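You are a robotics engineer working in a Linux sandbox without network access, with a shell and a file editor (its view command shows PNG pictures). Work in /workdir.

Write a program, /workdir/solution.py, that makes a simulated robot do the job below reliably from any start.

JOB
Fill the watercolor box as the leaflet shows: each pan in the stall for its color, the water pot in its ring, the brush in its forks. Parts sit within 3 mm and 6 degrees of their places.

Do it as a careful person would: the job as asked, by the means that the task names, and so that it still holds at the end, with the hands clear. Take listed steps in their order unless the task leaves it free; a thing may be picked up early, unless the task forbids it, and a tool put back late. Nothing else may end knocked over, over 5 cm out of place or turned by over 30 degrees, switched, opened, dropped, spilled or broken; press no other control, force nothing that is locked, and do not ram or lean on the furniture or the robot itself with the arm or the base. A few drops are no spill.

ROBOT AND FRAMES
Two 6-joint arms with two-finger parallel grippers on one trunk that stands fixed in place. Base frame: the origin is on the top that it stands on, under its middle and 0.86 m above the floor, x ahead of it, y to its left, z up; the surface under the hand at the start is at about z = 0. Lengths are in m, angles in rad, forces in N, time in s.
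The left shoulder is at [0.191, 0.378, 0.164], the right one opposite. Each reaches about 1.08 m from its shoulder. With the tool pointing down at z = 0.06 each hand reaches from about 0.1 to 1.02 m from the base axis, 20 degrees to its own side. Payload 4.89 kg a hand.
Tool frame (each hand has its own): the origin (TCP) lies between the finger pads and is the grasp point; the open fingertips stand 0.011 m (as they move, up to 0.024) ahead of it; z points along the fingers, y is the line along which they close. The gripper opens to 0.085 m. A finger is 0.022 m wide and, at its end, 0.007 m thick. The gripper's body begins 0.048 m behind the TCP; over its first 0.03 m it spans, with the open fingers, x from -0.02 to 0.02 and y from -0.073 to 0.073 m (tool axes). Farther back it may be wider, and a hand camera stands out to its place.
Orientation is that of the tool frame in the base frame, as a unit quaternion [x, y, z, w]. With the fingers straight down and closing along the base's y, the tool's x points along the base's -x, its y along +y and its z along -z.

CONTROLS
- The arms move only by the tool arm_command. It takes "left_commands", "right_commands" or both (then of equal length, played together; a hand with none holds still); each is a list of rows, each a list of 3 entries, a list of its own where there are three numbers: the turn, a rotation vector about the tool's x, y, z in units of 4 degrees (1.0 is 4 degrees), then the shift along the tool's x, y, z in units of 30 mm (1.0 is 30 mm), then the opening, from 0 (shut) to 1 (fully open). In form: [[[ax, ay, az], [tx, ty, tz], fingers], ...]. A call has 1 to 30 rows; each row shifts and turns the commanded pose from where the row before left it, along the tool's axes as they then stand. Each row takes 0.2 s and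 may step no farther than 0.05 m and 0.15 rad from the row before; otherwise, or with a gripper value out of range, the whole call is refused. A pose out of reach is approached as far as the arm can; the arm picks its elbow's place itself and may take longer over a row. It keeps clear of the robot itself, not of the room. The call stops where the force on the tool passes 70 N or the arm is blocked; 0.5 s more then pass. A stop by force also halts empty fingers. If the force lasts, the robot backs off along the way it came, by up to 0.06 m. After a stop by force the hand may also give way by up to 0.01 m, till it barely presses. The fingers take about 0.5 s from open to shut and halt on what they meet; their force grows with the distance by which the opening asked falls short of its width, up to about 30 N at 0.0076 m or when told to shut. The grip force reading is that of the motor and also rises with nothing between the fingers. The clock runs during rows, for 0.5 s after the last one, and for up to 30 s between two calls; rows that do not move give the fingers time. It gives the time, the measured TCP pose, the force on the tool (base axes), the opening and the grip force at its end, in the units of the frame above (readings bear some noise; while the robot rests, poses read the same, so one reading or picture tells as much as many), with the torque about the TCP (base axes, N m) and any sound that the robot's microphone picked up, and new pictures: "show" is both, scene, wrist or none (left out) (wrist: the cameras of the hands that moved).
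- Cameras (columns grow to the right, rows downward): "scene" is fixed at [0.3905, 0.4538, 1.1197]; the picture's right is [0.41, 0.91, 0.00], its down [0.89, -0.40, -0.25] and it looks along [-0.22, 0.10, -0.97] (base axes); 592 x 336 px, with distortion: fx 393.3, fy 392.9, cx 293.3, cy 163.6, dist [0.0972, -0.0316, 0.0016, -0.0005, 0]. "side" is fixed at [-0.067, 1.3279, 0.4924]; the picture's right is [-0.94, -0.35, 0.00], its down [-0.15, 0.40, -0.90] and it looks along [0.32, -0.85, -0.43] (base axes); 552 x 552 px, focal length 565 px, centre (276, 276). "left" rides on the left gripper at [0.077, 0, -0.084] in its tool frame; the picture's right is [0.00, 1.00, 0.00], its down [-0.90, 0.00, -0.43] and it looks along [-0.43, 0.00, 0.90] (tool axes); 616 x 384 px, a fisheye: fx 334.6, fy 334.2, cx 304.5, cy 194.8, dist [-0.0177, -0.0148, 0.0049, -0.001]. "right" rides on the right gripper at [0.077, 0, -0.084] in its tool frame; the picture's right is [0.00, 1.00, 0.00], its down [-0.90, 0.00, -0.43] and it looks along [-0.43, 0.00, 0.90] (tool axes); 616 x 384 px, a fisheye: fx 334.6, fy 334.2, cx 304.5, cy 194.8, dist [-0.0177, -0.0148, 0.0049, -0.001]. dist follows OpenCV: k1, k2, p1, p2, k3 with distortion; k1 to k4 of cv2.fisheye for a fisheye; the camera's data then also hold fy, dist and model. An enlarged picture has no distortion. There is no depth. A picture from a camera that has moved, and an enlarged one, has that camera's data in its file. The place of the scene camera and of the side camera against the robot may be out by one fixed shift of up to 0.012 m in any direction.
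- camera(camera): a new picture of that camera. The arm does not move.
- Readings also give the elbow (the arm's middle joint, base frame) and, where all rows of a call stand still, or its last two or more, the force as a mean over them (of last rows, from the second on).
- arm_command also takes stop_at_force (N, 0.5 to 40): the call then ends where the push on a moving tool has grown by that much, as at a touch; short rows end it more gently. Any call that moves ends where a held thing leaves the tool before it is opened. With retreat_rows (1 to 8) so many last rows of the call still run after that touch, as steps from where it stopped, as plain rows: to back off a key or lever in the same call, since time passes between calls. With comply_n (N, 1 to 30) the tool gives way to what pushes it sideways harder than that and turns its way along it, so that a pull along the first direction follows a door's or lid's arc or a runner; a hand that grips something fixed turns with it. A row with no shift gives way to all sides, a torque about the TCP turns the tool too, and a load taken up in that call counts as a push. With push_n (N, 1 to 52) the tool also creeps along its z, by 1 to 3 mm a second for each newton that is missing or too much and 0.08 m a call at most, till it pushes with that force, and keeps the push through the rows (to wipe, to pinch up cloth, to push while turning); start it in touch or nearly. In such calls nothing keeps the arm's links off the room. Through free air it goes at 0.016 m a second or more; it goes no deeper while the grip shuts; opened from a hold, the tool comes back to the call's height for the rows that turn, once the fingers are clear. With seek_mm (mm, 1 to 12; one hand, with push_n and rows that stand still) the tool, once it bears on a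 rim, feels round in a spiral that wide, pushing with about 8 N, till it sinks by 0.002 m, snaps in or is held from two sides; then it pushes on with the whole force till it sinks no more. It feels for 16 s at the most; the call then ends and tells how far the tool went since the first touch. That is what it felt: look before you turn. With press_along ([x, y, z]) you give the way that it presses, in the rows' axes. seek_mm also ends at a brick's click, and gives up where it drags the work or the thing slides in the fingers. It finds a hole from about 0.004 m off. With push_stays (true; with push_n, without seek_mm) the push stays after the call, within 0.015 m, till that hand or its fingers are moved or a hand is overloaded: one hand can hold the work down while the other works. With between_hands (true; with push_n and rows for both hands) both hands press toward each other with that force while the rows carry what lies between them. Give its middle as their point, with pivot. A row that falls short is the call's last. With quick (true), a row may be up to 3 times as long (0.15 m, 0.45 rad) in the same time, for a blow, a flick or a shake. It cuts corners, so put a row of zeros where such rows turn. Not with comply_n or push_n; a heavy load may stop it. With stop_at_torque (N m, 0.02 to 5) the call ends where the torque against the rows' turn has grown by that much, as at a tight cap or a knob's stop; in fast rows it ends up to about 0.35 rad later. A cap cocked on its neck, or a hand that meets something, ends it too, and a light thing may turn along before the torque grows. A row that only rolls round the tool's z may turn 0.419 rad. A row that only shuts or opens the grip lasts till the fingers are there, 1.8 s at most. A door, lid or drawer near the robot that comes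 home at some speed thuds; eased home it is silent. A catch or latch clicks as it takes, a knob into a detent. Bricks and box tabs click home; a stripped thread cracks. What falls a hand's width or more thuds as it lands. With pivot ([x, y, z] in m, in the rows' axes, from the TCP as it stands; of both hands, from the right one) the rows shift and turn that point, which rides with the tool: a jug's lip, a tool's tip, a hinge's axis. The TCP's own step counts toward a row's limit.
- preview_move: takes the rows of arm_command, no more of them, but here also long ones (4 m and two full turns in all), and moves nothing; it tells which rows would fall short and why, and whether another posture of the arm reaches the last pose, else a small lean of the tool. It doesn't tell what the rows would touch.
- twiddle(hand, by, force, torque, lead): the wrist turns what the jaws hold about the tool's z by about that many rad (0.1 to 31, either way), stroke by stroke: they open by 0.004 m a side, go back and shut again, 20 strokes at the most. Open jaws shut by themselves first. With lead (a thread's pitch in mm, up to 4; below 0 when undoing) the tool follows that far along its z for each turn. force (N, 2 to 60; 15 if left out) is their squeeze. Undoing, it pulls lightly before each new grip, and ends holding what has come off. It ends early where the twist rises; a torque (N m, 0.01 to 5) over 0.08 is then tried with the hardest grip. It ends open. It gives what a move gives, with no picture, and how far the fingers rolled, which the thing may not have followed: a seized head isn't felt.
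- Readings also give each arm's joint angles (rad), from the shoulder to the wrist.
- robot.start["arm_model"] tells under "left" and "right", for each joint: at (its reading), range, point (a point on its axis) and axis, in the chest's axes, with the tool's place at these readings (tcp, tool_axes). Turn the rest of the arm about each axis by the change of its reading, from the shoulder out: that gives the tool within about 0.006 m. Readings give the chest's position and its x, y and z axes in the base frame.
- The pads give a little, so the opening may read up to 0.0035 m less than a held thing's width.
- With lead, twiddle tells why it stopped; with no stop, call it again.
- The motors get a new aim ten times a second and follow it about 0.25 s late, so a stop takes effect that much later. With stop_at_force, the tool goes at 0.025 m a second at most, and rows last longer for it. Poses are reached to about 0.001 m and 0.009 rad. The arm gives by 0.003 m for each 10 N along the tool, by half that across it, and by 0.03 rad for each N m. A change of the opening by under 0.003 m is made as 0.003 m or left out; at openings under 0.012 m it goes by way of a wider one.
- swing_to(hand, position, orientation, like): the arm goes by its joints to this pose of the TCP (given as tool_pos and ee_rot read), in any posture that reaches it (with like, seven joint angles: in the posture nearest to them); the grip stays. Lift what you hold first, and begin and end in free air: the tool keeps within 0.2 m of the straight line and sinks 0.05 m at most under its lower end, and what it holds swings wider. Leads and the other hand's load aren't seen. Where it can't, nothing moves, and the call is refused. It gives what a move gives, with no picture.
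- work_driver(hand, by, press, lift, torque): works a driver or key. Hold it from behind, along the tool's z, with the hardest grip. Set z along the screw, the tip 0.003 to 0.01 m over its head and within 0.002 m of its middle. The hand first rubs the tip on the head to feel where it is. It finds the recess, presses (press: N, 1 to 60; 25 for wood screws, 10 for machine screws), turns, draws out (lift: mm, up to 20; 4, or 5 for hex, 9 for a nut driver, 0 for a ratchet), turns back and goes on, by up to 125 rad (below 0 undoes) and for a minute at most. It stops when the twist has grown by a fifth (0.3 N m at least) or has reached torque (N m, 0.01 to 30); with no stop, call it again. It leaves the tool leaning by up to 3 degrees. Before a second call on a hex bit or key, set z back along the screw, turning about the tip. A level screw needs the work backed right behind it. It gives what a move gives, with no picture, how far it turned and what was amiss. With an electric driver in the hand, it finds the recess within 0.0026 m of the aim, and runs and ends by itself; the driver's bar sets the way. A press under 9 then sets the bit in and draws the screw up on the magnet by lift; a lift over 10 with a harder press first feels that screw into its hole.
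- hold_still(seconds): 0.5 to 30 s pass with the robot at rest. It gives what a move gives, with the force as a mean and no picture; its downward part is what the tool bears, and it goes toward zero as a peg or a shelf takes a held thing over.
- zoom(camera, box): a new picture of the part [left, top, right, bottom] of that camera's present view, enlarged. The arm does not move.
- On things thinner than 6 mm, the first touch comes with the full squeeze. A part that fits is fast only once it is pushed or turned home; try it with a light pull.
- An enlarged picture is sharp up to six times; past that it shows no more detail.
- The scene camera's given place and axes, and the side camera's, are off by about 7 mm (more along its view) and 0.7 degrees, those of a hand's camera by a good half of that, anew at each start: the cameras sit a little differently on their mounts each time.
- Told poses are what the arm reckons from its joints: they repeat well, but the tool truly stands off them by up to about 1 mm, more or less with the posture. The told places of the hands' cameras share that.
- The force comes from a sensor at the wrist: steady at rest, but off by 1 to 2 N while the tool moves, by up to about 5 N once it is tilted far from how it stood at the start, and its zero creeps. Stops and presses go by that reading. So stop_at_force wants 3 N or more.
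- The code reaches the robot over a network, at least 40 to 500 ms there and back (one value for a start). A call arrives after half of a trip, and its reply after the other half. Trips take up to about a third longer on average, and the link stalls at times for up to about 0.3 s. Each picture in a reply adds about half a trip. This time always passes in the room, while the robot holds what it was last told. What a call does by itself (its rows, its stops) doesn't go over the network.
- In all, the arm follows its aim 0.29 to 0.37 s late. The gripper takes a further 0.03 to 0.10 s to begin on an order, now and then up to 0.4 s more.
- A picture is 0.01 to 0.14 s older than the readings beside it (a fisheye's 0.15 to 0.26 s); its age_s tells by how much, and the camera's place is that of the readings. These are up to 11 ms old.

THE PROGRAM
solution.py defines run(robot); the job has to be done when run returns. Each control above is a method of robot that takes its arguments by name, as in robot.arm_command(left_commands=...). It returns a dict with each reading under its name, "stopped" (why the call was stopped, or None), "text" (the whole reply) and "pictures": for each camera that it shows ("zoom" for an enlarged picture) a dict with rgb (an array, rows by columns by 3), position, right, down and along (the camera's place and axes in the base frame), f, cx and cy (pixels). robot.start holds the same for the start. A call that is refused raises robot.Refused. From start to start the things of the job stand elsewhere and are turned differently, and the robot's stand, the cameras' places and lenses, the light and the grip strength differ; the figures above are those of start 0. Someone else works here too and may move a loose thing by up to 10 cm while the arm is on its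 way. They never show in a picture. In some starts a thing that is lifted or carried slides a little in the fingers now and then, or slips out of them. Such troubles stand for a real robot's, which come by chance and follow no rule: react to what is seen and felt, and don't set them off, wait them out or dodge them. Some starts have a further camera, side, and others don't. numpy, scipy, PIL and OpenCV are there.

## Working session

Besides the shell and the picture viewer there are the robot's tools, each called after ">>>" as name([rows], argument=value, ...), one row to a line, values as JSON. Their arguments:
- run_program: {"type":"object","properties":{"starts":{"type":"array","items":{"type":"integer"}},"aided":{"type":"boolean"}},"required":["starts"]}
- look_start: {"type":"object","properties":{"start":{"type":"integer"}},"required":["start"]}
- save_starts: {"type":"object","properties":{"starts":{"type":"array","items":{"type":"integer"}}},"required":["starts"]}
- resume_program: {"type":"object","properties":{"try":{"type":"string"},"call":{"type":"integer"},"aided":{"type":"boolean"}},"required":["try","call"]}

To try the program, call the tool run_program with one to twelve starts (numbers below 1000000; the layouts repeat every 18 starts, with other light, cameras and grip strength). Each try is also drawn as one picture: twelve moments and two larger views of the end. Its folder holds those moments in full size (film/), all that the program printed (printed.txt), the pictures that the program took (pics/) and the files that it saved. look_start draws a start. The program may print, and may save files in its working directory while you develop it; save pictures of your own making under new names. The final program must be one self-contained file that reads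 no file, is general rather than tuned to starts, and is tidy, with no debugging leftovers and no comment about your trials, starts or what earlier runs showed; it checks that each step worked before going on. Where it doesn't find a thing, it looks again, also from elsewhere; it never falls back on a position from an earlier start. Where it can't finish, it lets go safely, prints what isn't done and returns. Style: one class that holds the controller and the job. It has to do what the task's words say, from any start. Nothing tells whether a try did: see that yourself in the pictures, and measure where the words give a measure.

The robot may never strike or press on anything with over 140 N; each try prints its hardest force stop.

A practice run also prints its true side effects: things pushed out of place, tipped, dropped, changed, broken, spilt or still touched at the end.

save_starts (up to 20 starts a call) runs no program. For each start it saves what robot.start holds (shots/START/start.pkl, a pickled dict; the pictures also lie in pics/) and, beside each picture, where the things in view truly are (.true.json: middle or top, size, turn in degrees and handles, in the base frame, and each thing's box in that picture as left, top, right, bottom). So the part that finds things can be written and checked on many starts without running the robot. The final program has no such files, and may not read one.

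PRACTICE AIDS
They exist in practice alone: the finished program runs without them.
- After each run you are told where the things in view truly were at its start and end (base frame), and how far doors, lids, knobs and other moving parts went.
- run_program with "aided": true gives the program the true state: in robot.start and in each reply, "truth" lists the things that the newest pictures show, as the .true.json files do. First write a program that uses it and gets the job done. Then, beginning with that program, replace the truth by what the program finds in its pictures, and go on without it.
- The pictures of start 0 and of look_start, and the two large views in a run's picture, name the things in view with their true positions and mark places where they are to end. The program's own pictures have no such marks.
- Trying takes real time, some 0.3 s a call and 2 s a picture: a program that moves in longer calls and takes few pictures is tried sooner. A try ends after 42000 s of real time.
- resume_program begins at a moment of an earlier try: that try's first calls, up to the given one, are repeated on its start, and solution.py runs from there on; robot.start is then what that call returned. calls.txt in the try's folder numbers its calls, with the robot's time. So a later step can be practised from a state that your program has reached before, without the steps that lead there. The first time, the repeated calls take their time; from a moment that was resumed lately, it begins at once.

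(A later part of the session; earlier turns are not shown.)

View /workdir/viz/a.png

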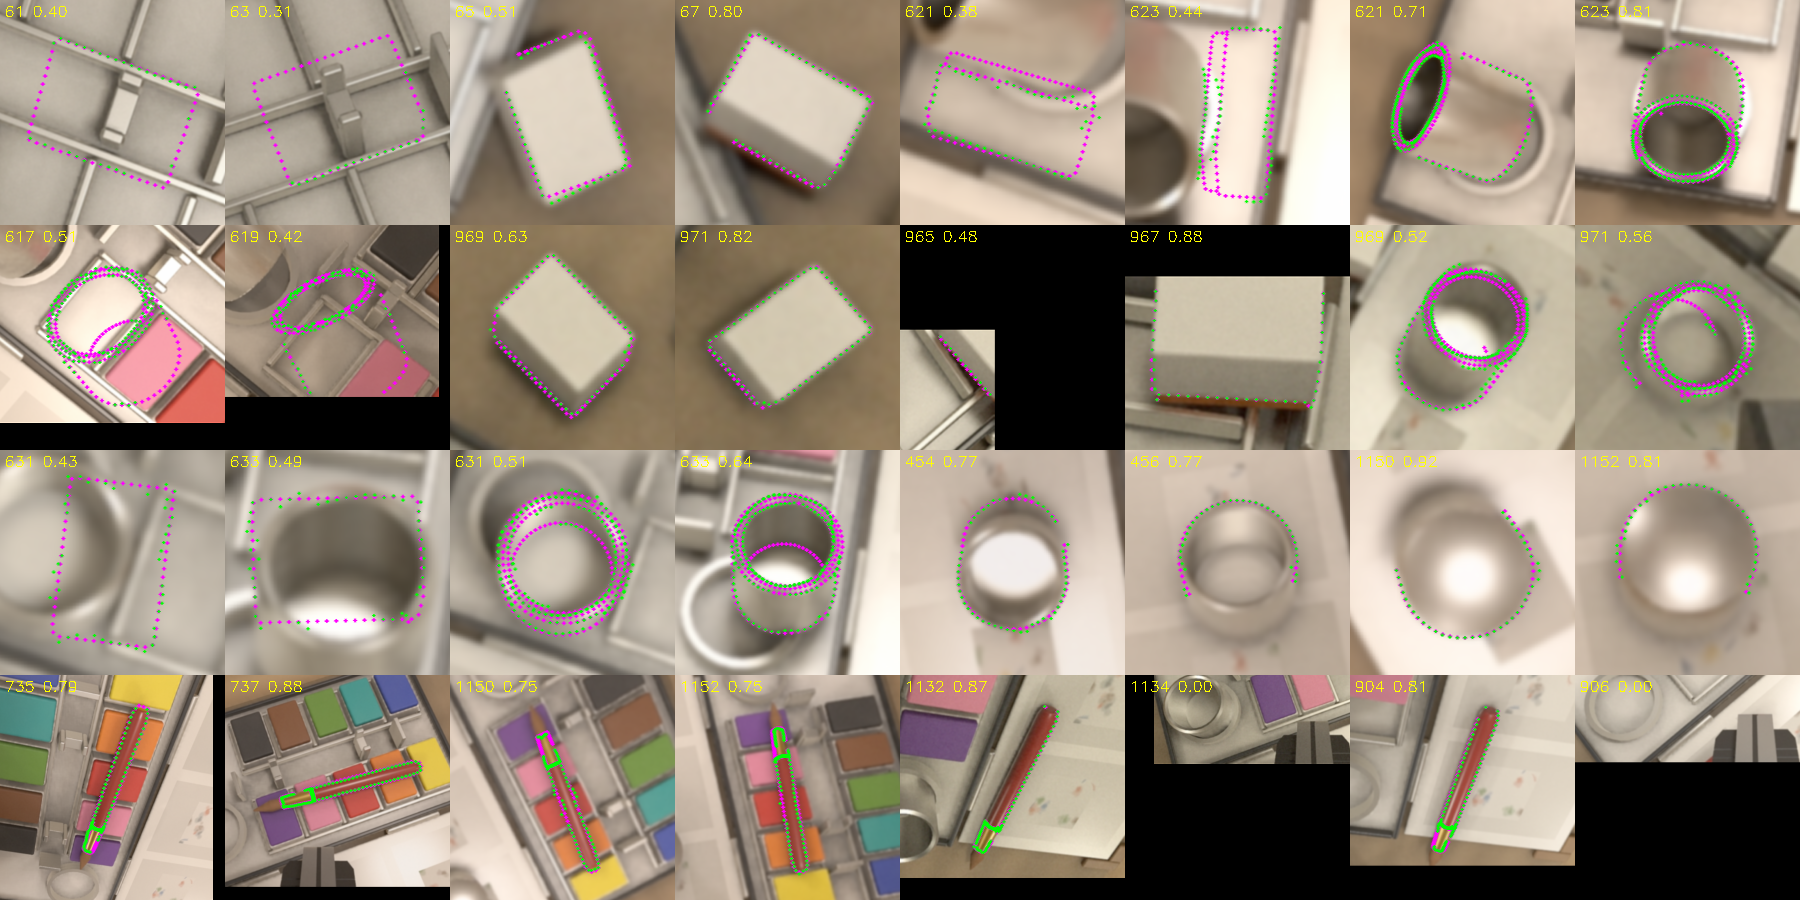

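```bash
cd /workdir && ls && cat mk.sh && wc -l job.py devrun.py && sed -n 1,420p job.py
```

```text
__pycache__
a1.py
b1.py
ba.py
bb.py
bb2.py
bb3.py
bench.py
bench2.py
br.py
c1.py
c2.py
c3.py
c4.py
cal.pkl
core0.py
d1.py
data.py
dev.py
devrun.py
g1.py
g2.pkl
g2.py
g3.pkl
g3.py
g4.pkl
g4.py
g5.py
g6.py
g7.py
g8.py
he0.npy
job.py
job_perc.py
job_v1.py
job_v2.py
job_v3.py
lib.py
m1.py
m2.py
mk.sh
mont.py
p1.py
pics
potset.pkl
potset.py
pv.py
rim.py
rim2.py
rim3.py
rp.py
runs
sc.py
sc2.py
shots
show.py
solution.py
start0
t1.py
t1.sh
t1s.py
t_seek.py
tr.py
v0.py
viz
#!/bin/sh
# dev build: job.py + logging subclass in one file; arg = share of pans to drop on purpose
( cat job.py; echo; echo; grep -v -e '^import job' -e '^from job import' -e '^sys.path.insert' devrun.py | sed "s/^FAULT=0/FAULT=${1:-0}/" ) > solution.py
python -c "import ast;ast.parse(open('solution.py').read())" && wc -l solution.py
 1180 job.py
   86 devrun.py
 1266 total
"""Fills the watercolor box as its leaflet shows, with the left arm and its hand camera.

Poses are 4 x 4 matrices. A block is a 4 x 4 matrix that maps the cube [-1, 1]^3 onto a cuboid.
The box frame has its origin in the middle of the tray's floor, x toward the lid and z up.
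"""
import functools
import itertools
from types import SimpleNamespace

import cv2
import numpy as np
from scipy.ndimage import gaussian_filter1d
from scipy.optimize import least_squares
from scipy.spatial.transform import Rotation, Slerp

MM = 0.001
UP = np.array([0.0, 0.0, 1.0])
CUBE = np.array(list(itertools.product((-1.0, 1.0), repeat=3)))


def unit(vectors):
    return vectors / np.maximum(np.linalg.norm(vectors, axis=-1, keepdims=True), 1e-15)


def turn(rotation_vector):
    return Rotation.from_rotvec(rotation_vector).as_matrix()


def pose(position=(0, 0, 0), axes=np.eye(3)):
    matrix = np.eye(4)
    matrix[:3, :3], matrix[:3, 3] = axes, position
    return matrix


def spin(x=0, y=0, z=0):
    """A pure turn about x, then y, then z, in degrees."""
    return pose(axes=Rotation.from_euler("xyz", (x, y, z), degrees=True).as_matrix())


def nudge(step):
    return pose(step[:3], turn(step[3:6]))


def offset(first, second):
    """The step that nudges the first pose to the second."""
    step = np.linalg.inv(first) @ second
    return np.r_[step[:3, 3], Rotation.from_matrix(step[:3, :3]).as_rotvec()]


def levelled(where, height):
    """A pose set upright at this height."""
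    return pose((*where[:2, 3], height)) @ spin(z=np.degrees(np.arctan2(where[1, 0], where[0, 0])))


def raised(poses, height):
    return pose(height * UP) @ poses


def apply(poses, points):
    return points @ np.swapaxes(poses[..., :3, :3], -1, -2) + poses[..., None, :3, 3]


def apart(first, second):
    """Distance and angle between poses."""
    step = np.linalg.inv(first) @ second
    return (np.linalg.norm(step[..., :3, 3], axis=-1),
            Rotation.from_matrix(step[..., :3, :3]).magnitude())


def best(scored):
    """Of (thing, score) pairs, the one with the highest score."""
    return max(scored, key=lambda pair: pair[1], default=(None, 0))


def pointing_down(yaw, lean):
    """The tool turned by yaw and leaning about its closing axis; lean > 0 lifts the camera."""
    return spin(y=lean, z=yaw) @ spin(y=180)


def block(x, y, z):
    """The block that spans three ranges given in mm."""
    spans = MM * np.array([x, y, z])
    return pose(spans.mean(1), np.diag(np.ptp(spans, axis=1) / 2))


def separation(first, second):
    """How far blocks stand apart along their best separating axis; below 0 where they overlap."""
    edges = np.swapaxes(np.concatenate([first[:, :3, :3], second[:, :3, :3]], 2), 1, 2)
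    crossed = np.cross(edges[:, :3, None], edges[:, None, 3:]).reshape(-1, 9, 3)
    axes = unit(np.concatenate([edges, crossed + 1e-13], 1))
    between = np.abs(axes @ (first - second)[:, :3, 3:])[..., 0]
    return (between - np.abs(axes @ np.swapaxes(edges, 1, 2)).sum(2)).max(1)


def clearance(blocks, obstacles, margins):
    """For each set of blocks, its least gap to the obstacles as a share of their margins, up to 1."""
    shares = np.ones(blocks.shape[:2])
    for obstacle, margin in zip(obstacles, np.broadcast_to(margins, len(obstacles))):
        halves = np.linalg.norm(obstacle[:3, :3], axis=0)
        local = np.abs((np.linalg.inv(obstacle)[:3] * halves[:, None]) @ blocks)
        near = (local[..., 3] - local[..., :3].sum(-1) - halves).max(-1) < shares * margin
        if near.any():
            gaps = separation(blocks[near], np.tile(obstacle, (near.sum(), 1, 1)))
            shares[near] = np.minimum(shares[near], gaps / margin)
    return shares.min(1)


def off_segment(points, start, end):
    """For each set of points, their distances from its line segment."""
    way, offsets = (end - start)[:, None], points - start[:, None]
    share = np.clip((offsets * way).sum(2) / (way * way).sum(2), 0, 1)[..., None]
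    return np.linalg.norm(offsets - share * way, axis=2)


def hidden(eye, points, blocks):
    """Which points lie behind or in one of the blocks, seen from the eye."""
    inverse = np.linalg.inv(blocks)
    start = apply(inverse, eye[None])
    way = apply(inverse, points) - start + 1e-12
    low, high = (-1 - start) / way, (1 - start) / way
    enter, leave = np.minimum(low, high).max(2), np.maximum(low, high).min(2)
    return ((enter < leave) & (enter < 1) & (leave > 0)).any(0)


def rounded(x, y, z, radius):
    """Corner points of a block with rounded edges, in mm."""
    inner = [(low + radius, high - radius) for low, high in (x, y, z)]
    bulges = unit(np.array(list(itertools.product((0, 1), repeat=3))[1:]) * CUBE[:, None])
    return (apply(block(*inner), CUBE)[:, None] + MM * radius * bulges).reshape(-1, 3)


def circle(radius, height):
    angles = np.linspace(0, 2 * np.pi, 36, endpoint=False)
    return MM * np.c_[radius * np.cos(angles), radius * np.sin(angles), np.full(36, height)]


def rod(*rings):
    """Points on a round rod along y with these (radius, y) rings."""
    return np.concatenate([circle(*ring)[:, [0, 2, 1]] for ring in rings])


def rectangle(x, y):
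    return MM * np.array([(x[0], y[0], 0), (x[1], y[0], 0), (x[1], y[1], 0), (x[0], y[1], 0)])


def grid(x, y, z):
    return MM * np.array(list(itertools.product(x, y, z)))


def fingertip(width):
    """How far the fingertips stand ahead of the TCP at this opening."""
    return 0.024 - 0.057 + np.sqrt(0.057 ** 2 - (width / 2 - 0.005) ** 2)


def holds(*grips):
    """Tool poses in a part's frame that hold it, their widths and how poor each hold is.

    A grip is a frame with y across the jaws, the width, points on the face that the pads bear on,
    and how many of them make a full hold.
    """
    turns = np.array([spin(y=angle) for angle in range(0, 360, 5)])
    found = []
    for frame, width, points, enough in grips:
        tip = fingertip(width)
        shifts = np.array([pose((MM * aside, 0, MM * deep - tip))
                           for aside in range(-12, 13, 3) for deep in np.arange(-12, 9, 1.25)])
        tools = (turns[:, None] @ shifts).reshape(-1, 4, 4)
        x, _, z = apply(np.linalg.inv(tools), points).T
        covered = (np.abs(x) < 10.5 * MM) & (z < tip - 0.5 * MM)
        share = covered.sum(0) / enough
        aside = points[:, 0] @ covered / np.maximum(covered.sum(0), 1)
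        poor = 4 * np.maximum(0, 1 - share) ** 2 + 0.5 * (aside / (6 * MM)) ** 2
        usable = (share > 0.3) & (poor < 3)
        found.append((frame @ tools[usable], np.full(usable.sum(), width), poor[usable]))
    tools, widths, poor = map(np.concatenate, zip(*found))
    return SimpleNamespace(tools=tools, widths=widths, poor=poor)


# The leaflet's rows in the order of its steps, each from the ring's end: x in the box, colors.
ROWS = ((31, ("purple", "pink", "red", "orange", "yellow")),
        (-31, ("black", "brown", "green", "teal", "blue")))
# A fork stands at the end of stalls 0 and 3, so they are filled first, by the pans' long sides.
STALL_ORDER = (0, 3, 1, 2, 4)

# Colors as log(red / green) and log(blue / green) under white light.
TINTS = {"purple": (0.36, 0.68), "pink": (0.48, 0.22), "red": (1.05, -0.09),
         "orange": (0.57, -0.68), "yellow": (0.09, -1.15), "brown": (0.35, -0.22),
         "green": (-0.38, -0.75), "teal": (-0.82, 0.03), "blue": (-0.2, 0.73),
         "grey": (0.0, 0.0), "black": (0.0, 0.0), "wood": (0.15, -0.22), "oak": (0.24, -0.42)}

FLOOR_HEIGHT = 12 * MM
RIM = rectangle((-59.5, 59.5), (-105.4, 105.4))
RIM_HEIGHT = 4 * MM
LID = rectangle((66.35, 160.3), (-108, 108))
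WELLS = [rectangle((75.2, 153.35), (y - 30.07, y + 30.07)) for y in (-68.2, 0, 68.2)]
BOARD = block((-71, 170), (-310, 310), (-40, -4))
FIXTURES = np.array(
    [block((-900, 900), (-900, 900), (-90, -12)), BOARD,
     block((-62, 62), (-108, 108), (-9, 5.5)), block((62, 161), (-108, 108), (-9, 0.5)),
     block((1.5, 46.5), (-97.5, -52.5), (0, 8))]
    + [block((-8, 8), (y - 2.5, y + 2.5), (0, 20)) for y in (-20, 45)]
    + [block((-8, 8), (y - 1.3, y + 1.3), (0, 18)) for y in (-48, 73.3)])

# Beyond the board stand the leaflet and other things; the hand keeps out of there if it can.
SURROUNDINGS = np.array(
    [block((215, 600), (-600, 600), (-12, 90)),
     pose((0.198, 0, -0.012)) @ spin(y=27) @ block((0, 300), (-600, 600), (0, 300))]
    + [spin(z=z) @ pose((0.365, 0, -0.012)) @ spin(y=25) @ block((0, 300), (-600, 600), (0, 150))
       for z in (90, -90)])

# The spots from over which the parts are sought, in the box frame.
SURVEYED = MM * np.array([(50, 240, 0), (50, -240, 0), (50, 0, 0), (-40, 280, 0), (-40, -280, 0),
                          (150, 180, 0), (150, -180, 0), (100, 340, 0), (100, -340, 0)])

CAMERA = pose((0.077, 0, -0.084), turn([0, -0.4456, 0])) @ spin(z=90)
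HAND_BALLS = MM * np.array(
    [(0, 0, z, 40) for z in (-290, -242, -210, -180, -150, -125)]
    + [(83, 0, -104, 20), (-45, 0, -105, 20)]
    + [(0, side * y, z, radius) for side in (-1, 1)
       for y, z, radius in ((58, -75, 22), (58.5, -40, 22), (48.5, 5, 13))])
FULLY_OPEN = 85 * MM
HOVER = 35 * MM
REACHES = (5, 3, 2, 1.3, 0.8, 0.5)
ATTEMPTS = 6

# Of each kind of part: its shape, the spot and area (mm^2) of its color seen from above, the ways
# it may rest, the turns that leave it alike, its grasps and how high over its seat it is let go.
PAN = SimpleNamespace(
    body=block((-18, 18), (-12, 12), (-8, 8)),
    paint=np.maximum(rounded((-17.3, 17.3), (-11.3, 11.3), (2.9, 8), 1.4), (-1, -1, 4.3 * MM)),
    shell=rounded((-18, 18), (-12, 12), (-8, 4.3), 0.9),
    cup=block((-18, 18), (-12, 12), (-8, 4.3)),
    skin=np.r_[grid(range(-14, 15, 4), range(-9, 10, 3), [8]),
               grid((-17.3, 17.3), range(-9, 10, 2), [6.5]),
               grid(range(-15, 16, 2), (-11.3, 11.3), [6.5])],
    area=(25, 1300),
    rests=[spin(), spin(x=25), spin(x=-25), spin(y=25), spin(y=-25), spin(z=90),
           spin(x=90), spin(x=-90), spin(y=90, z=90), spin(y=-90, z=90),
           *(spin(x=180, z=z) for z in (0, 90, 34, -34))],
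    alike=np.array([spin(), spin(z=180)]),
    grasps=holds((spin(), 24 * MM, grid(range(-17, 18), [0], range(-7, 5)), 60),
                 (spin(z=90), 36 * MM, grid(range(-11, 12), [0], range(-7, 5)), 60)),
    drop=1.5 * MM)
POT = SimpleNamespace(
    body=block((-19, 19), (-19, 19), (-17, 17)),
    wall=np.concatenate([circle(19, -17), circle(19, 16), circle(17.5, 17)]),
    rims=[circle(15.95, 16), circle(17.47, 17), circle(18.97, 16)], floor=circle(15.95, -14.3),
    skin=grid([0], [0], [17]), area=(250, 1600),
    rests=[spin(), *(spin(x=x, z=z) for x in (25, 55, 90) for z in range(0, 360, 45)), spin(x=180)],
    alike=np.array([spin(z=z) for z in range(0, 360, 15)]),
    grasps=holds((spin(), 38 * MM, grid(range(-3, 4), [0], range(-15, 16)), 90)),
    drop=1.0 * MM)
BRUSH = SimpleNamespace(
    body=block((-4.5, 4.5), (-58, 58), (-4.5, 4.5)),
    handle=rod((4.5, -18.5), (4.5, 52.5), (3, 57.2), (0.5, 57.6)),
    joint=rod((4.5, -18.5)),
    ferrule=rod((3.5, -39), (4.4, -18.5)),
    skin=grid((-2, 2), range(-14, 54, 2), (-2, 2)), area=(200, 2600),
    rests=[spin(z=90), spin(z=-90)],
    alike=np.array([spin()]),
    grasps=holds(*[(spin(z=z), 9 * MM, grid(range(-15, 16), [0], (-2, -1)), 14) for z in (90, -90)]),
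    drop=3.5 * MM)


class Job:
    """The arm's controller, the reading of its pictures and the job itself."""

    def __init__(self, robot):
        self.robot = robot
        self.state = robot.start
        self.lens = robot.start["pictures"]["left"]
        self.base = np.add(robot.start["arm_model"]["left"]["point"][0],
                           robot.start["chest position"])
        self.width = FULLY_OPEN
        self.camera_fix = np.eye(4)
        self.cast, self.white = np.zeros(2), 200.0
        self.off_centre = 0.0
        self.box = None
        self.held = None
        seats = [(f"{colors[k]} pan", PAN, colors[k], (x, 28 * k - 28, 8))
                 for x, colors in ROWS for k in STALL_ORDER]
        seats += [("water pot", POT, "grey", (24, -75, 17)),
                  ("brush", BRUSH, "red", (0, 13.4, 16.5))]
        self.parts = [SimpleNamespace(name=name, kind=kind, tint=tint, pose=None, done=False,
                                      seat=pose(MM * np.array(seat)))
                      for name, kind, tint, seat in seats]

    # ------------------------------------------------------------------ the hand

    def tool(self, hand="left"):
        return pose(self.state[f"{hand}_tool_pos"],
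                    Rotation.from_quat(self.state[f"{hand}_ee_rot"]).as_matrix())

    def hand(self, width):
        """The blocks of the hand in the tool frame, the pads first."""
        half, tip = width / 2 / MM, fingertip(width) / MM
        fingers = [block((-x, x), (side * half, side * (half + thick)), (tip - far, tip - near))
                   for x, thick, near, far in ((11, 7.5, 0, 38), (11, 15, 10, 38), (18, 31, 34, 62))
                   for side in (-1, 1)]
        return np.array(fingers + [block((-20, 20), (-72, 72), (-105, -52)),
                                   block((-40, 40), (-40, 40), (-290, -90)),
                                   block((-56, 102), (-20, 20), (-128, -84))])

    # ------------------------------------------------------------------ the arm

    def posture(self, tools):
        """The links of the arm, elbow up, at these tool poses."""
        across, along = tools[:, :3, 0], tools[:, :3, 2]
        wrist = tools[:, :3, 3] - 0.242 * along
        x, y, _ = (wrist - self.base).T
        heading = np.arctan2(y, x) + np.arcsin(np.minimum(1, 0.134 / np.hypot(x, y)))
        ahead = np.c_[np.cos(heading), np.sin(heading), np.zeros(len(tools))]
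        aside = np.cross(ahead, UP)
        link = unit(np.cross(aside, along))
        stretch = wrist - 0.1 * link - self.base
        out, up = (stretch * ahead).sum(1), stretch[:, 2]
        span = np.hypot(out, up)
        lift = np.arctan2(out, up) - np.arccos(
            np.clip((0.425 ** 2 + span ** 2 - 0.392 ** 2) / (0.85 * span), -1, 1))
        upper = ahead * np.sin(lift)[:, None] + UP * np.cos(lift)[:, None]
        roll = np.arctan2((np.cross(link, across) * along).sum(1), -(link * across).sum(1))
        base = np.broadcast_to(self.base, aside.shape)
        return SimpleNamespace(
            link=link, roll=roll,
            possible=((np.hypot(x, y) > 0.15) & (span > 0.13) & (span < 0.8)
                      & (np.abs(roll) < 2.98) & (np.abs(heading) < 2.9)),
            wrist=np.stack([wrist - 0.12 * link, wrist - 0.1 * link - 0.147 * aside,
                            wrist - 0.1 * link - 0.1 * aside], 1),
            body=[(base - 0.13 * UP, base + 0.02 * UP, 0.064),
                  (base + 0.04 * aside, base + 0.163 * aside, 0.04),
                  (base + 0.138 * aside, base + 0.138 * aside + 0.4 * upper, 0.052)])

    def leeway(self, tools):
        """How far the hand and wrist stay from where the arm would refuse to go on."""
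        arm = self.posture(tools)
        centres = np.concatenate([apply(tools, HAND_BALLS[:, :3]), arm.wrist], 1)
        radii = np.r_[HAND_BALLS[:, 3], 0.04, 0.04, 0.04]
        gaps = [(off_segment(centres, start, end) - radius - radii).min(1)
                for start, end, radius in arm.body]
        joints = np.concatenate([arm.wrist, arm.body[-1][1][:, None]], 1)
        off_trunk = np.linalg.norm(joints[..., :2], axis=2).min(1) - 0.16
        return np.where(arm.possible, np.minimum(np.min(gaps, 0) - 0.032, off_trunk), -1)

    def obstacles(self, but=None):
        """The blocks of the box and of the parts, and the margins that they want."""
        parts = [part for part in self.parts if part is not but and part.pose is not None]
        return ([*self.box @ FIXTURES] + [part.pose @ part.kind.body for part in parts],
                [2.5 * MM] * len(FIXTURES) + [(2.5 if part.done else 7) * MM for part in parts])

    def room(self, tools):
        """The share of a wide berth that the hand and its load have at these poses."""
        blocks = self.hand(self.state["left_opening"])
        if self.held:
            blocks = np.array([*blocks, self.held.pose @ self.held.part.kind.body])
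        if self.box is None:
            obstacles = [block((-900, 900), (-900, 1500), (0, 265))]
        else:
            obstacles = [*self.obstacles(self.held and self.held.part)[0], *self.box @ SURROUNDINGS]
        return clearance(tools[:, None] @ blocks, obstacles, 10 * MM)

    def travel(self, tools):
        """A measure of the way from the present pose to these."""
        here = self.tool()
        return (np.abs(self.posture(tools).roll - self.posture(here[None]).roll)
                + 3 * np.linalg.norm(tools[:, :3, 3] - here[:3, 3], axis=1))

    def arc(self, ends, rise, righting, radius):
        """Poses that lead round the arm's base; midway the tool rises, rights itself and keeps out."""
        share = np.linspace(0, 1, 50)[:, None]
        hump = np.minimum(1, 2.5 * np.sin(np.pi * share))

        def between(pair):
            return pair[0] * (1 - share) + pair[1] * share

        x, y, z = ends[:, :3, 3].T - self.base[:, None]
        bearings, radii = np.arctan2(y, x), between(np.hypot(x, y))
        outward = turn(between(bearings) * UP)
        places = np.c_[radii + np.maximum(0, radius - radii) * hump, 0 * share, between(z) + rise * hump]
        leans = between(np.einsum("nij,nj->ni", turn(-bearings[:, None] * UP), ends[:, :3, 2]))
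        along = unit(np.einsum("nij,nj->ni", outward, leans * (1 - righting * hump * (1, 1, 0))))
        tools = np.tile(np.eye(4), (len(share), 1, 1))
        tools[:, :3, 2], tools[:, :3, 3] = along, self.base + np.einsum("nij,nj->ni", outward, places)
        link, roll = self.posture(tools).link, between(self.posture(ends).roll)
        tools[:, :3, 0] = -link * np.cos(roll) - np.cross(link, along) * np.sin(roll)
        tools[:, :3, 1] = np.cross(along, tools[:, :3, 0])
        return tools

    def route(self, goal):
        """The lowest free way to a pose, or None."""
        ends = np.array([self.tool(), goal])
        leeway, room = min(0, self.leeway(ends).min()) - 2 * MM, self.room(ends).min() - 0.15
        for shape in itertools.product((0, 0.02, 0.05, 0.12, 0.2), (0, 1), (0, 0.26, 0.32)):
            tools = self.arc(ends, *shape)
            if self.leeway(tools).min() >= leeway and self.room(tools).min() >= room:
                return tools
        return None

    def command(self, steps, hand="left", **options):
        """Plays steps of the tool; ends with an error if the load is lost on the way."""
        opening = self.width / FULLY_OPEN if hand == "left" else 1.0
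        rows = [[(Rotation.from_matrix(step[:3, :3]).as_rotvec() / np.radians(4)).tolist(),
                 (step[:3, 3] / 0.03).tolist(), float(np.clip(opening, 0, 1))] for step in steps]
        self.state = self.robot.arm_command(**{f"{hand}_commands": rows}, **options)
        if self.held:
            self.held.part.pose = self.tool() @ self.held.pose
            if not -4 * MM < self.state["left_opening"] - self.held.width < 2 * MM:
                self.held = None
                raise RuntimeError("it isn't held as it should be")

    def move(self, poses, hand="left", stride=0.04, **options):
        """Leads the tool through the poses; tells whether it got to the end without a stop."""
        poses = np.array([self.tool(hand), *poses])
        distances, angles = apart(poses[:-1], poses[1:])
        times = np.r_[0, np.cumsum(np.maximum(distances, angles / 3) / stride + 1e-9)]
        ticks = np.linspace(0, times[-1], int(np.ceil(times[-1])) + 1)[1:]
        places = np.transpose([np.interp(ticks, times, column) for column in poses[:, :3, 3].T])
        turns = Slerp(times, Rotation.from_matrix(poses[:, :3, :3]))(ticks).as_matrix()
        waypoints = [pose(*waypoint) for waypoint in zip(places, turns)] + [poses[-1]] * 2
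        for first in range(0, len(waypoints), 30):
            leg = np.array([self.tool(hand), *waypoints[first:first + 30]])
```

```bash
cd /workdir && sed -n 420,830p job.py
```

```text
            leg = np.array([self.tool(hand), *waypoints[first:first + 30]])
            self.command(np.linalg.inv(leg[:-1]) @ leg[1:], hand, **options)
            distance, angle = apart(leg[-1], self.tool(hand))
            if self.state["stopped"] or distance > 5 * MM or angle > 0.025:
                return False
        return True

    def go(self, goal):
        route = self.route(goal)
        if route is None or not self.move(route):
            raise RuntimeError("the hand can't get there")

    def grip(self, width):
        self.width = width
        self.command([np.eye(4)] * 3)

    # ------------------------------------------------------------------ pictures

    def view(self, picture):
        """What the fits need of an enlarged picture."""
        rgb = cv2.GaussianBlur(picture["rgb"].astype(np.float32), (0, 0), 1.0)
        axes = np.c_[picture["right"], picture["down"], picture["along"]]
        return SimpleNamespace(
            rgb=rgb, labels=None, grain=None, focal=picture["f"],
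            camera=pose(picture["position"], Rotation.from_matrix(axes).as_matrix()),
            centre=np.array([picture["cx"], picture["cy"]]),
            blocks=self.tool() @ self.hand(self.state["left_opening"])[:7])

    def look(self, points):
        """An enlarged picture of the hand camera that just holds these points."""
        lens = self.lens
        x, y, z = apply(np.linalg.inv(self.tool() @ CAMERA @ self.camera_fix), points).T
        angle = np.minimum(np.arctan2(np.hypot(x, y), z), 0.8)
        radius = angle * np.polyval([*lens["dist"][::-1], 1], angle ** 2)
        pixels = unit(np.c_[x, y]) * radius[:, None] * lens["f"] + (lens["cx"], lens["cy"])
        size = np.array(lens["rgb"].shape[1::-1])
        window = np.r_[np.clip(pixels.min(0) - 4, 0, size - 40), np.clip(pixels.max(0) + 4, 40, size)]
        reply = self.robot.zoom(camera="left", box=window.astype(int).tolist())
        return self.view(reply["pictures"]["zoom"])

    def viewpoints(self, target, distance):
        """Tool poses from which the camera sees the target, and how poorly."""
        aim = pose(-CAMERA[:3, 3] - distance * (spin(y=-13) @ (0, 0, 1, 0))[:3])
        tools = pose(target) @ np.array([pointing_down(yaw, lean) for yaw in range(0, 360, 20)
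                                         for lean in (-20, -5, 10, 25, 40)]) @ aim
        eyes = (tools @ CAMERA)[:, :3, 3]
        sight = eyes[:, None] + np.linspace(0, 1, 12)[:, None] * (target - eyes)[:, None]
        unhidden = np.min([(off_segment(sight, start, end) - max(radius, 0.06)).min(1)
                           for start, end, radius in self.posture(tools).body], 0)
        usable = (self.leeway(tools) > 3 * MM) & (self.room(tools) > 0.99) & (unhidden > 0.02)
        sides = unit(eyes - target)
        poor = 3 * (1 - sides[:, 2]) + 10 * np.maximum(0, 0.4 * distance - unhidden)
        return tools[usable], sides[usable], poor[usable]

    def inspect(self, points, distance, count=2, lengthwise=np.zeros(3)):
        """Views of the points from different sides; along a rod, sides don't count as different."""
        tools, sides, poor = map(np.concatenate, zip(*(
            self.viewpoints(points.mean(0), distance + more) for more in (0, 0.06))))
        poor += 10 * np.linalg.norm((tools @ CAMERA)[:, :3, 3] - points.mean(0), axis=1)
        sides = unit(sides - np.outer(sides @ lengthwise, lengthwise))
        views = []
        while len(views) < count and np.isfinite(poor).any():
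            index = np.argmin(poor + self.travel(tools))
            route, poor[index] = self.route(tools[index]), np.inf
            if route is not None:
                self.move(route)
                views.append(self.look(points))
                poor += 10 * (sides @ sides[index] > 0.88) * (len(views) == 1)
                poor += 2 * (sides @ sides[index] > 0.95) + 2 * (tools[:, :3, 1] @ tools[index, :3, 1] > 0.6) * (count > 2)
        return views

    def eye(self, view):
        return (view.camera @ self.camera_fix)[:3, 3]

    def scale(self, view, where):
        """Pixels per metre at this pose."""
        return view.focal / np.linalg.norm(self.eye(view) - where[:3, 3])

    def project(self, view, points):
        local = apply(np.linalg.inv(view.camera @ self.camera_fix), points)
        return local[..., :2] / np.maximum(local[..., 2:], 0.01) * view.focal + view.centre

    def on_level(self, view, pixels, height):
        """The points at this height that the pixels show."""
        camera = view.camera @ self.camera_fix
        rays = np.c_[(pixels - view.centre) / view.focal, np.ones(len(pixels))] @ camera[:3, :3].T
        return camera[:3, 3] + rays * (height - camera[2, 3]) / np.minimum(rays[:, 2:], -0.05)

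    @staticmethod
    def sample(image, pixels):
        values = cv2.remap(image, pixels.astype(np.float32), None, cv2.INTER_LINEAR,
                           borderMode=cv2.BORDER_REPLICATE)
        return values.reshape(*pixels.shape[:2], -1)

    @staticmethod
    def inside(view, pixels, margin=6):
        return ((pixels > margin) & (pixels < np.subtract(view.rgb.shape[1::-1], margin))).all(-1)

    @staticmethod
    def chroma(rgb):
        levels = np.log(rgb + 8)
        return levels[..., ::2] - levels[..., 1:2]

    def classify(self, rgb, ignored=()):
        """For each pixel, the number of the known color nearest to it."""
        names = list(TINTS)
        chroma, level = self.chroma(rgb), rgb.mean(-1) / self.white
        headroom = np.log(263 / (rgb[..., 1:2] + 8))
        labels = np.argmin([((chroma - np.minimum(np.float32(self.cast + tint), headroom)) ** 2).sum(-1)
                            + 9 * (name in ignored) for name, tint in TINTS.items()], 0).astype(np.uint8)
        labels[(labels == names.index("grey")) & (level < 0.42)] = names.index("black")
        labels[(labels == names.index("brown")) & (level > 0.68)] = names.index("orange")
        return labels

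    @staticmethod
    def among(labels, *tints):
        return np.array([name in tints for name in TINTS])[labels]

    # ------------------------------------------------------------------ fitting outlines

    def silhouette(self, view, where, points):
        """The outline of a convex solid, anticlockwise as the camera sees it."""
        pixels = self.project(view, apply(where, points)).astype(np.float32)
        return points[cv2.convexHull(pixels, clockwise=True, returnPoints=False)[:, 0]]

    def trace(self, view, where, loop, cue, blocks=(), ends=None):
        """Points along a loop that the view shows, with the picture's normals out of the loop."""
        ways = (np.roll(loop, -1, 0) if ends is None else ends) - loop
        spans = self.project(view, apply(where, loop + ways)) - self.project(view, apply(where, loop))
        lengths = np.linalg.norm(spans, axis=1) + 1e-9
        along = np.arange(0.5, 60) / 60 * lengths.sum()
        index = np.searchsorted(lengths.cumsum(), along)
        share = 1 - (lengths.cumsum()[index] - along) / lengths[index]
        points = loop[index] + share[:, None] * ways[index]
        placed = apply(where, points)
        seen = (self.inside(view, self.project(view, placed))
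                & ~hidden(self.eye(view), placed, np.array([*view.blocks, *blocks])))
        normals = unit(spans[index][:, ::-1] * (-1, 1))
        return points[seen], normals[seen], cue

    def box_outline(self, view, where, rough=False):
        eye = apply(np.linalg.inv(where), self.eye(view)[None])[0]
        ends = np.roll(RIM, -1, 0)
        tops = RIM_HEIGHT * UP * (np.cross(ends - RIM, eye - RIM)[:, 2:] < 0)
        blocks = [part.pose @ part.kind.body for part in self.parts if part.pose is not None]
        loops = [(RIM + tops, ends + tops), (LID, None)] + [(well[::-1], None) for well in WELLS]
        return [self.trace(view, where, loop, self.brightness, blocks, ends) for loop, ends in loops]

    @staticmethod
    def brightness(rgb):
        return rgb.mean(-1, keepdims=True)

    @staticmethod
    def darkness(rgb):
        return -12 * np.log(rgb.mean(-1, keepdims=True) + 8)

    @staticmethod
    def likeness(*colors):
        """A cue that is 0 on these colors, shaded or not, and falls with any other."""
        def cue(rgb):
            shades = [np.clip(rgb @ color / (color @ color), 0, 1.4)[..., None] * color for color in colors]
            return -np.linalg.norm(rgb - shades, axis=-1, keepdims=True).min(0)
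        return cue

    def lit(self, tint, level):
        """A known color as it shows in this light."""
        color = np.exp(np.insert(TINTS[tint] + self.cast, 1, 0))
        return color * (level + 8) / color.max() - 8

    def shell_cue(self, rgb):
        """Two cues that fall from a white shell to any color, or to another shade of white."""
        return self.likeness(self.lit("grey", 255))(rgb) + self.brightness(rgb) * (0.5, -0.5)

    def shown(self, part, view, where):
        """The points of a part's color that its own shell leaves in sight."""
        points = apply(where, part.kind.skin)
        if part.kind is PAN:
            return points[~hidden(self.eye(view), points, (where @ PAN.cup)[None])]
        return points

    def colors_on(self, part, view, where):
        """What a view shows where a part has its color, and the known color nearest to each."""
        pixels = self.project(view, self.shown(part, view, where))
        columns, rows = pixels[self.inside(view, pixels)].astype(int).T
        return view.rgb[rows, columns], self.classify(view.rgb[rows, columns], ("wood", "oak"))

    def paint_cue(self, part, view, where):
        """The likeness to the color that a part has in this view."""
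        colors, labels = self.colors_on(part, view, where)
        painted = self.among(labels, part.tint)
        if painted.sum() < 6:
            return lambda rgb: 0 * rgb[..., :1]
        if part.tint == "black":
            return self.darkness
        color = np.median(colors[painted], 0)
        shaded = self.lit(part.tint, color.max())
        return self.likeness(color, (color + shaded) / 2, shaded)

    def part_outline(self, part, view, where, rough=False):
        blocks = [*self.box @ FIXTURES[2:]] + [other.pose @ other.kind.body for other in self.parts
                                               if other is not part and other.pose is not None]
        eye = apply(np.linalg.inv(where), self.eye(view)[None])[0]

        def region(*tints):
            return lambda rgb: 50.0 * self.among(self.classify(rgb), *tints)[..., None]

        def solid(points, cue, *own):
            return self.trace(view, where, self.silhouette(view, where, points), cue,
                              blocks + [where @ piece for piece in own])

        if part.kind is PAN:
            shell, paint = block((-17.7, 17.7), (-11.7, 11.7), (-8, 4.1)), block((-18, 18), (-12, 12), (4.4, 8.5))
            if rough:
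                return [solid(PAN.paint, self.darkness if part.tint == "black" else region(part.tint), shell),
                        solid(np.r_[PAN.paint, PAN.shell], region(part.tint, "grey", "black"))]
            return [solid(PAN.paint, self.paint_cue(part, view, where), shell),
                    solid(PAN.shell, self.shell_cue, paint)]
        if part.kind is BRUSH:
            core = block((-3.1, 3.1), (-30, 53), (-3.1, 3.1))
            facing = unit(BRUSH.joint * (1, 0, 1)) @ unit(eye * (1, 0, 1)) > 0.5
            joint = self.trace(view, where, BRUSH.joint[facing], None, blocks, np.roll(BRUSH.joint, 1, 0)[facing])
            if rough:
                return [solid(BRUSH.handle, region(part.tint, "pink"), core), joint]
            return [solid(BRUSH.handle, self.paint_cue(part, view, where), core),
                    solid(BRUSH.ferrule, None, core), joint]
        if eye[2] < 50 * MM:
            return [solid(POT.wall, None)]
        points, normals, cue = self.trace(view, where, POT.floor, self.brightness, blocks)
        mouth = points + (eye - points) * (17 * MM - points[:, 2:]) / (eye[2] - points[:, 2:])
        seen = np.linalg.norm(mouth[:, :2], axis=1) < 15.3 * MM
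        wall, outward, _ = solid(POT.wall, None)
        low = wall[:, 2] < 10 * MM
        outline = [(points[seen], normals[seen], cue), (wall[low], outward[low], None)]
        # The rim's three circles lie too close together to be told apart from afar.
        if rough:
            return outline + [solid(circle(17.8, 16.5), region("grey", "black")), solid(circle(16.8, 16.5), None)]
        return outline + [solid(rim, None) for rim in POT.rims]

    def edges(self, view, where, outline, reach):
        """The picture's edges within reach of an outline: points, pixels, normals and offsets."""
        scale = self.scale(view, where)
        span = max(reach * scale, 2.0)
        steps = np.arange(-int(span) - 2, int(span) + 3)
        found, tried = [np.zeros((0, 8))], 0
        for points, normals, cue in outline:
            if not len(points):
                continue
            pixels = self.project(view, apply(where, points))
            lines = pixels[:, None] + steps[:, None] * normals[:, None]
            sideways = normals[:, None, ::-1] * (1, -1)
            rgb = np.mean([self.sample(view.rgb, lines + k * sideways) for k in (-2, 0, 2)], 0)
            values = gaussian_filter1d(cue(rgb) if cue else rgb, span / 6, axis=1, mode="nearest")
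            slope = (values[:, :-2] - values[:, 2:]) / 2
            slope = slope.max(2) if cue else np.sqrt((slope ** 2).mean(2))
            peaks = (slope[:, 1:-1] >= slope[:, :-2]) & (slope[:, 1:-1] >= slope[:, 2:])
            liking = peaks * np.maximum(slope[:, 1:-1], 0) * np.exp(-(steps[2:-2] / span) ** 2)
            pick, each = liking.argmax(1), np.arange(len(points))
            before, peak, after = (slope[each, pick + k] for k in range(3))
            offsets = steps[2 + pick] + (after - before) / np.maximum(4 * peak - 2 * before - 2 * after, 1e-6)
            least = max(1.2 / np.hypot(1.5, span / 6), 0.05 * np.quantile(peak, 0.8))
            sound = peaks[each, pick] & (peak > least)
            found.append(np.c_[points, pixels + offsets[:, None] * normals, normals, offsets][sound])
            tried += len(points)
        points, pixels, normals, offsets = np.split(np.concatenate(found), (3, 5, 7), 1)
        return SimpleNamespace(view=view, points=points, pixels=pixels, normals=normals, tried=tried,
                               scale=scale, hits=(np.abs(offsets) < max(1, 0.4 * MM * scale)).sum())

    def fit(self, guess, outline, views, reaches, spread, start=None):
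        """The pose at which an outline best meets the views' edges, and the share that it meets.

        The edges are sought within each of the reaches (mm) in turn. spread is how far the guess
        may be out along and about its own axes.
        """
        def marks_near(where, reach):
            return [self.edges(view, where, outline(view, where, reach > 1.2), reach * MM) for view in views]

        def misses(marks, step):
            where = guess @ nudge(step)
            return np.concatenate([
                ((self.project(m.view, apply(where, m.points)) - m.pixels) * m.normals).sum(1)
                / np.hypot(0.4, 0.08 * MM * m.scale) for m in marks])

        step, spread = np.zeros(6) if start is None else offset(guess, start), np.array(spread)
        for reach in reaches:
            marks, leeway = marks_near(guess @ nudge(step), reach), 1 + 2 * reach
            for _ in range(3):
                miss = misses(marks, step)
                slopes = np.stack([misses(marks, step + 1e-6 * axis) - miss for axis in np.eye(6)]) / 1e-6
                weighted = slopes / (leeway ** 2 + miss ** 2) / 4
                step = step - np.linalg.solve(weighted @ slopes.T + np.diag(spread ** -2),
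                                              weighted @ miss + step / spread ** 2)
        marks = marks_near(guess @ nudge(step), 0.6)
        return guess @ nudge(step), sum(m.hits for m in marks) / max(sum(m.tried for m in marks), 45 * len(views))

    def match_rim(self, guess, views, spread):
        """The pose near a guess at which the views' edges run best along the pot's rim.

        Its three circles are easily taken for one another, so many poses are tried at once.
        """
        top, rng = guess @ pose(POT.skin[0]), np.random.default_rng(0)
        rim = np.concatenate(POT.rims)[::2] - POT.skin
        steps = np.zeros((1, 6))
        for view in views:
            if view.grain is None:
                down, right = np.gradient(np.log(view.rgb.mean(2) + 8))
                view.grain = (np.dstack([right ** 2 - down ** 2, 2 * right * down])
                              / (right ** 2 + down ** 2 + 0.001)[..., None])
        for sigma in np.outer(1.3 * 0.5 ** np.arange(5), spread):
            steps = rng.choice(steps, 1500) + rng.normal(0, sigma, (1500, 6))
            rims, support = apply(top, rim @ turn(-steps[:, 3:]) + steps[:, None, :3]), 0
            for view in views:
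                pixels = self.project(view, rims)
                x, y = np.moveaxis(unit(pixels - pixels.mean(1, keepdims=True)), 2, 0)
                grain = cv2.GaussianBlur(view.grain, (0, 0), sigma[0] * self.scale(view, top) / 4)
                support += (self.sample(grain, pixels) * np.dstack([x * x - y * y, 2 * x * y])).sum((1, 2))
            steps = steps[np.argsort(-support)[:30]]
        return top @ nudge(steps[0]) @ pose(-POT.skin[0])

    def fit_part(self, part, guess, views, reaches=REACHES,
                 spread=(0.003, 0.003, 0.003, 0.2, 0.2, 0.2)):
        outline = functools.partial(self.part_outline, part)
        where, score = self.fit(guess, outline, views, reaches, spread)
        if part.kind is POT and 0.3 < score < 0.88 and where[2, 2] > 0.3:
            start = self.match_rim(guess, views, spread)
            where, score = best([(where, score), self.fit(guess, outline, views, (1.1, 0.7, 0.5), spread, start)])
        return where, score * self.credit(part, where, views)

    def credit(self, part, where, views):
        """How far a fit is to be believed, its edges apart."""
        body = (where @ part.kind.body)[None, None]
        solids = [*self.box @ FIXTURES[:2]] + [other.pose @ other.kind.body for other in self.parts
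                                               if other.done and other is not part]
        sunk = clearance(body, solids, MM)[0] < -7
        afloat = not self.held and clearance(body, self.obstacles(part)[0], 8 * MM)[0] == 1
        astray = clearance(body, self.box @ SURROUNDINGS, MM)[0] < 0
        credit = 0.6 ** sum([sunk, afloat, astray])
        # With its mouth out of sight the pot shows fewer edges, and these are met more easily.
        if part.kind is POT and where[2, 2] < 0.4:
            credit *= 0.75
        if part.kind is PAN:
            labels = np.concatenate([self.colors_on(part, view, where)[1] for view in views])
            paints = ~self.among(labels, *{"grey", "black"} - {part.tint})
            share = self.among(labels, part.tint).sum() / (0.45 * paints.sum() + 5)
            credit *= np.clip(share, 0.6 if where[2, 2] < -0.5 else 0, 1)
        return credit

    # ------------------------------------------------------------------ finding things

    def spot_box(self, view):
        """The rough pose of the white box with its black rim in a view, and how well it matches."""
        cell, middle = 2 * MM, np.array([50 * MM, 0, 0])
        corner = self.on_level(view, np.divide([view.rgb.shape[1::-1]], 2), FLOOR_HEIGHT)[0] - (0.3, 0.3, 0)
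        ground = corner + cell * np.dstack([*np.mgrid[:300, :300], np.zeros((300, 300))])
        pixels = self.project(view, ground)
        plan, seen = np.log(8 + self.sample(view.rgb, pixels)[..., 2]), self.inside(view, pixels)
        plan = np.where(seen, plan, np.median(plan[seen]))
        matches = []
        for yaw in range(0, 360, 3):
            pattern = np.full((181, 181), np.float32(-1))
            for shape, level in ((rectangle((-75, 175), (-125, 125)), 0.45),
                                 (rectangle((-63, 67), (-109, 109)), 0.0), (RIM, 0.9), (LID, 1.0)):
                cells = apply(spin(z=yaw), shape - middle)[:, 1::-1] / cell + 90
                cv2.fillConvexPoly(pattern, np.int32(16 * cells), level, shift=4)
            pattern = np.where(pattern < 0, 0, pattern - pattern[pattern >= 0].mean())
            _, match, _, (column, row) = cv2.minMaxLoc(cv2.matchTemplate(plan, pattern, cv2.TM_CCORR))
            matches.append((pose(ground[row + 90, column + 90]) @ spin(z=yaw) @ pose(-middle), match))
        first = np.argmax([match for _, match in matches])
        quarters = [best([matches[(first + quarter + k) % 120] for k in range(-2, 3)])[0]
                    for quarter in range(0, 120, 30)]
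        return best(self.fit(guess, self.box_outline, [view], (6, 4, 2, 1, 0.5),
                             (0.01, 0.01, 0.01, 0.01, 0.01, 0.05)) for guess in quarters)

    def calibrate(self, sightings):
        """Sets the box's pose and the camera's place on the hand so that the sightings agree."""
        corners = np.r_[RIM, LID[[0, 3]]]
        seen = [self.project(view, apply(where, corners)) for view, where in sightings]

        def misses(step):
            self.camera_fix = nudge(step[6:])
            angles = [(self.project(view, apply(self.box @ nudge(step), corners)) - pixels) / view.focal
                      for (view, _), pixels in zip(sightings, seen)]
            return np.r_[np.ravel(angles) / 0.002, step / np.repeat([0.02, 0.001, 0.05, 0.004, 0.008], [3, 2, 1, 3, 3])]

        solution = least_squares(misses, np.zeros(12), loss="soft_l1", x_scale=MM).x
        self.camera_fix = nudge(solution[6:])
        self.shift_box(self.box @ nudge(solution))

    def patches(self, part, view, white):
        """Outlines in a view of patches that have a part's color, or a pan's white."""
        if view.labels is None:
            view.labels = self.classify(view.rgb)
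        scale, grey = MM * view.focal / self.eye(view)[2], view.rgb.mean(2) / self.white
        mask, least = self.among(view.labels, "grey" if white else part.tint), 10 if white else 1.2
        masks, outlines = [mask], []
        if part.kind is POT:
            masks, least = [self.among(view.labels, "grey", "black")], 12
            circles = cv2.HoughCircles(np.uint8(np.minimum(200 * grey, 255)), cv2.HOUGH_GRADIENT, 1, 20 * scale,
                                       param1=60, param2=12, minRadius=int(13 * scale), maxRadius=int(22 * scale))
            if circles is not None:
                outlines = [np.float32((x, y) + circle(radius, 0)[:, :2] / MM) for x, y, radius in circles[0, :3]]
        elif part.tint == "black" and not white:
            masks.append(mask & (grey < 0.3))
        disc = cv2.getStructuringElement(cv2.MORPH_ELLIPSE, [int(least * scale) | 1] * 2)
        for mask in masks:
            opened = cv2.morphologyEx(mask.astype(np.uint8), cv2.MORPH_OPEN, disc)
            outlines += cv2.findContours(opened, cv2.RETR_LIST, cv2.CHAIN_APPROX_SIMPLE)[0]
        return [cv2.convexHull(outline)[:, 0] for outline in outlines]

    def spots(self, part, view, white):
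        """The middles and bearings of the largest patches that might be a part, on or near the board."""
        height, found = self.box[2, 3] + 0.01, []
```

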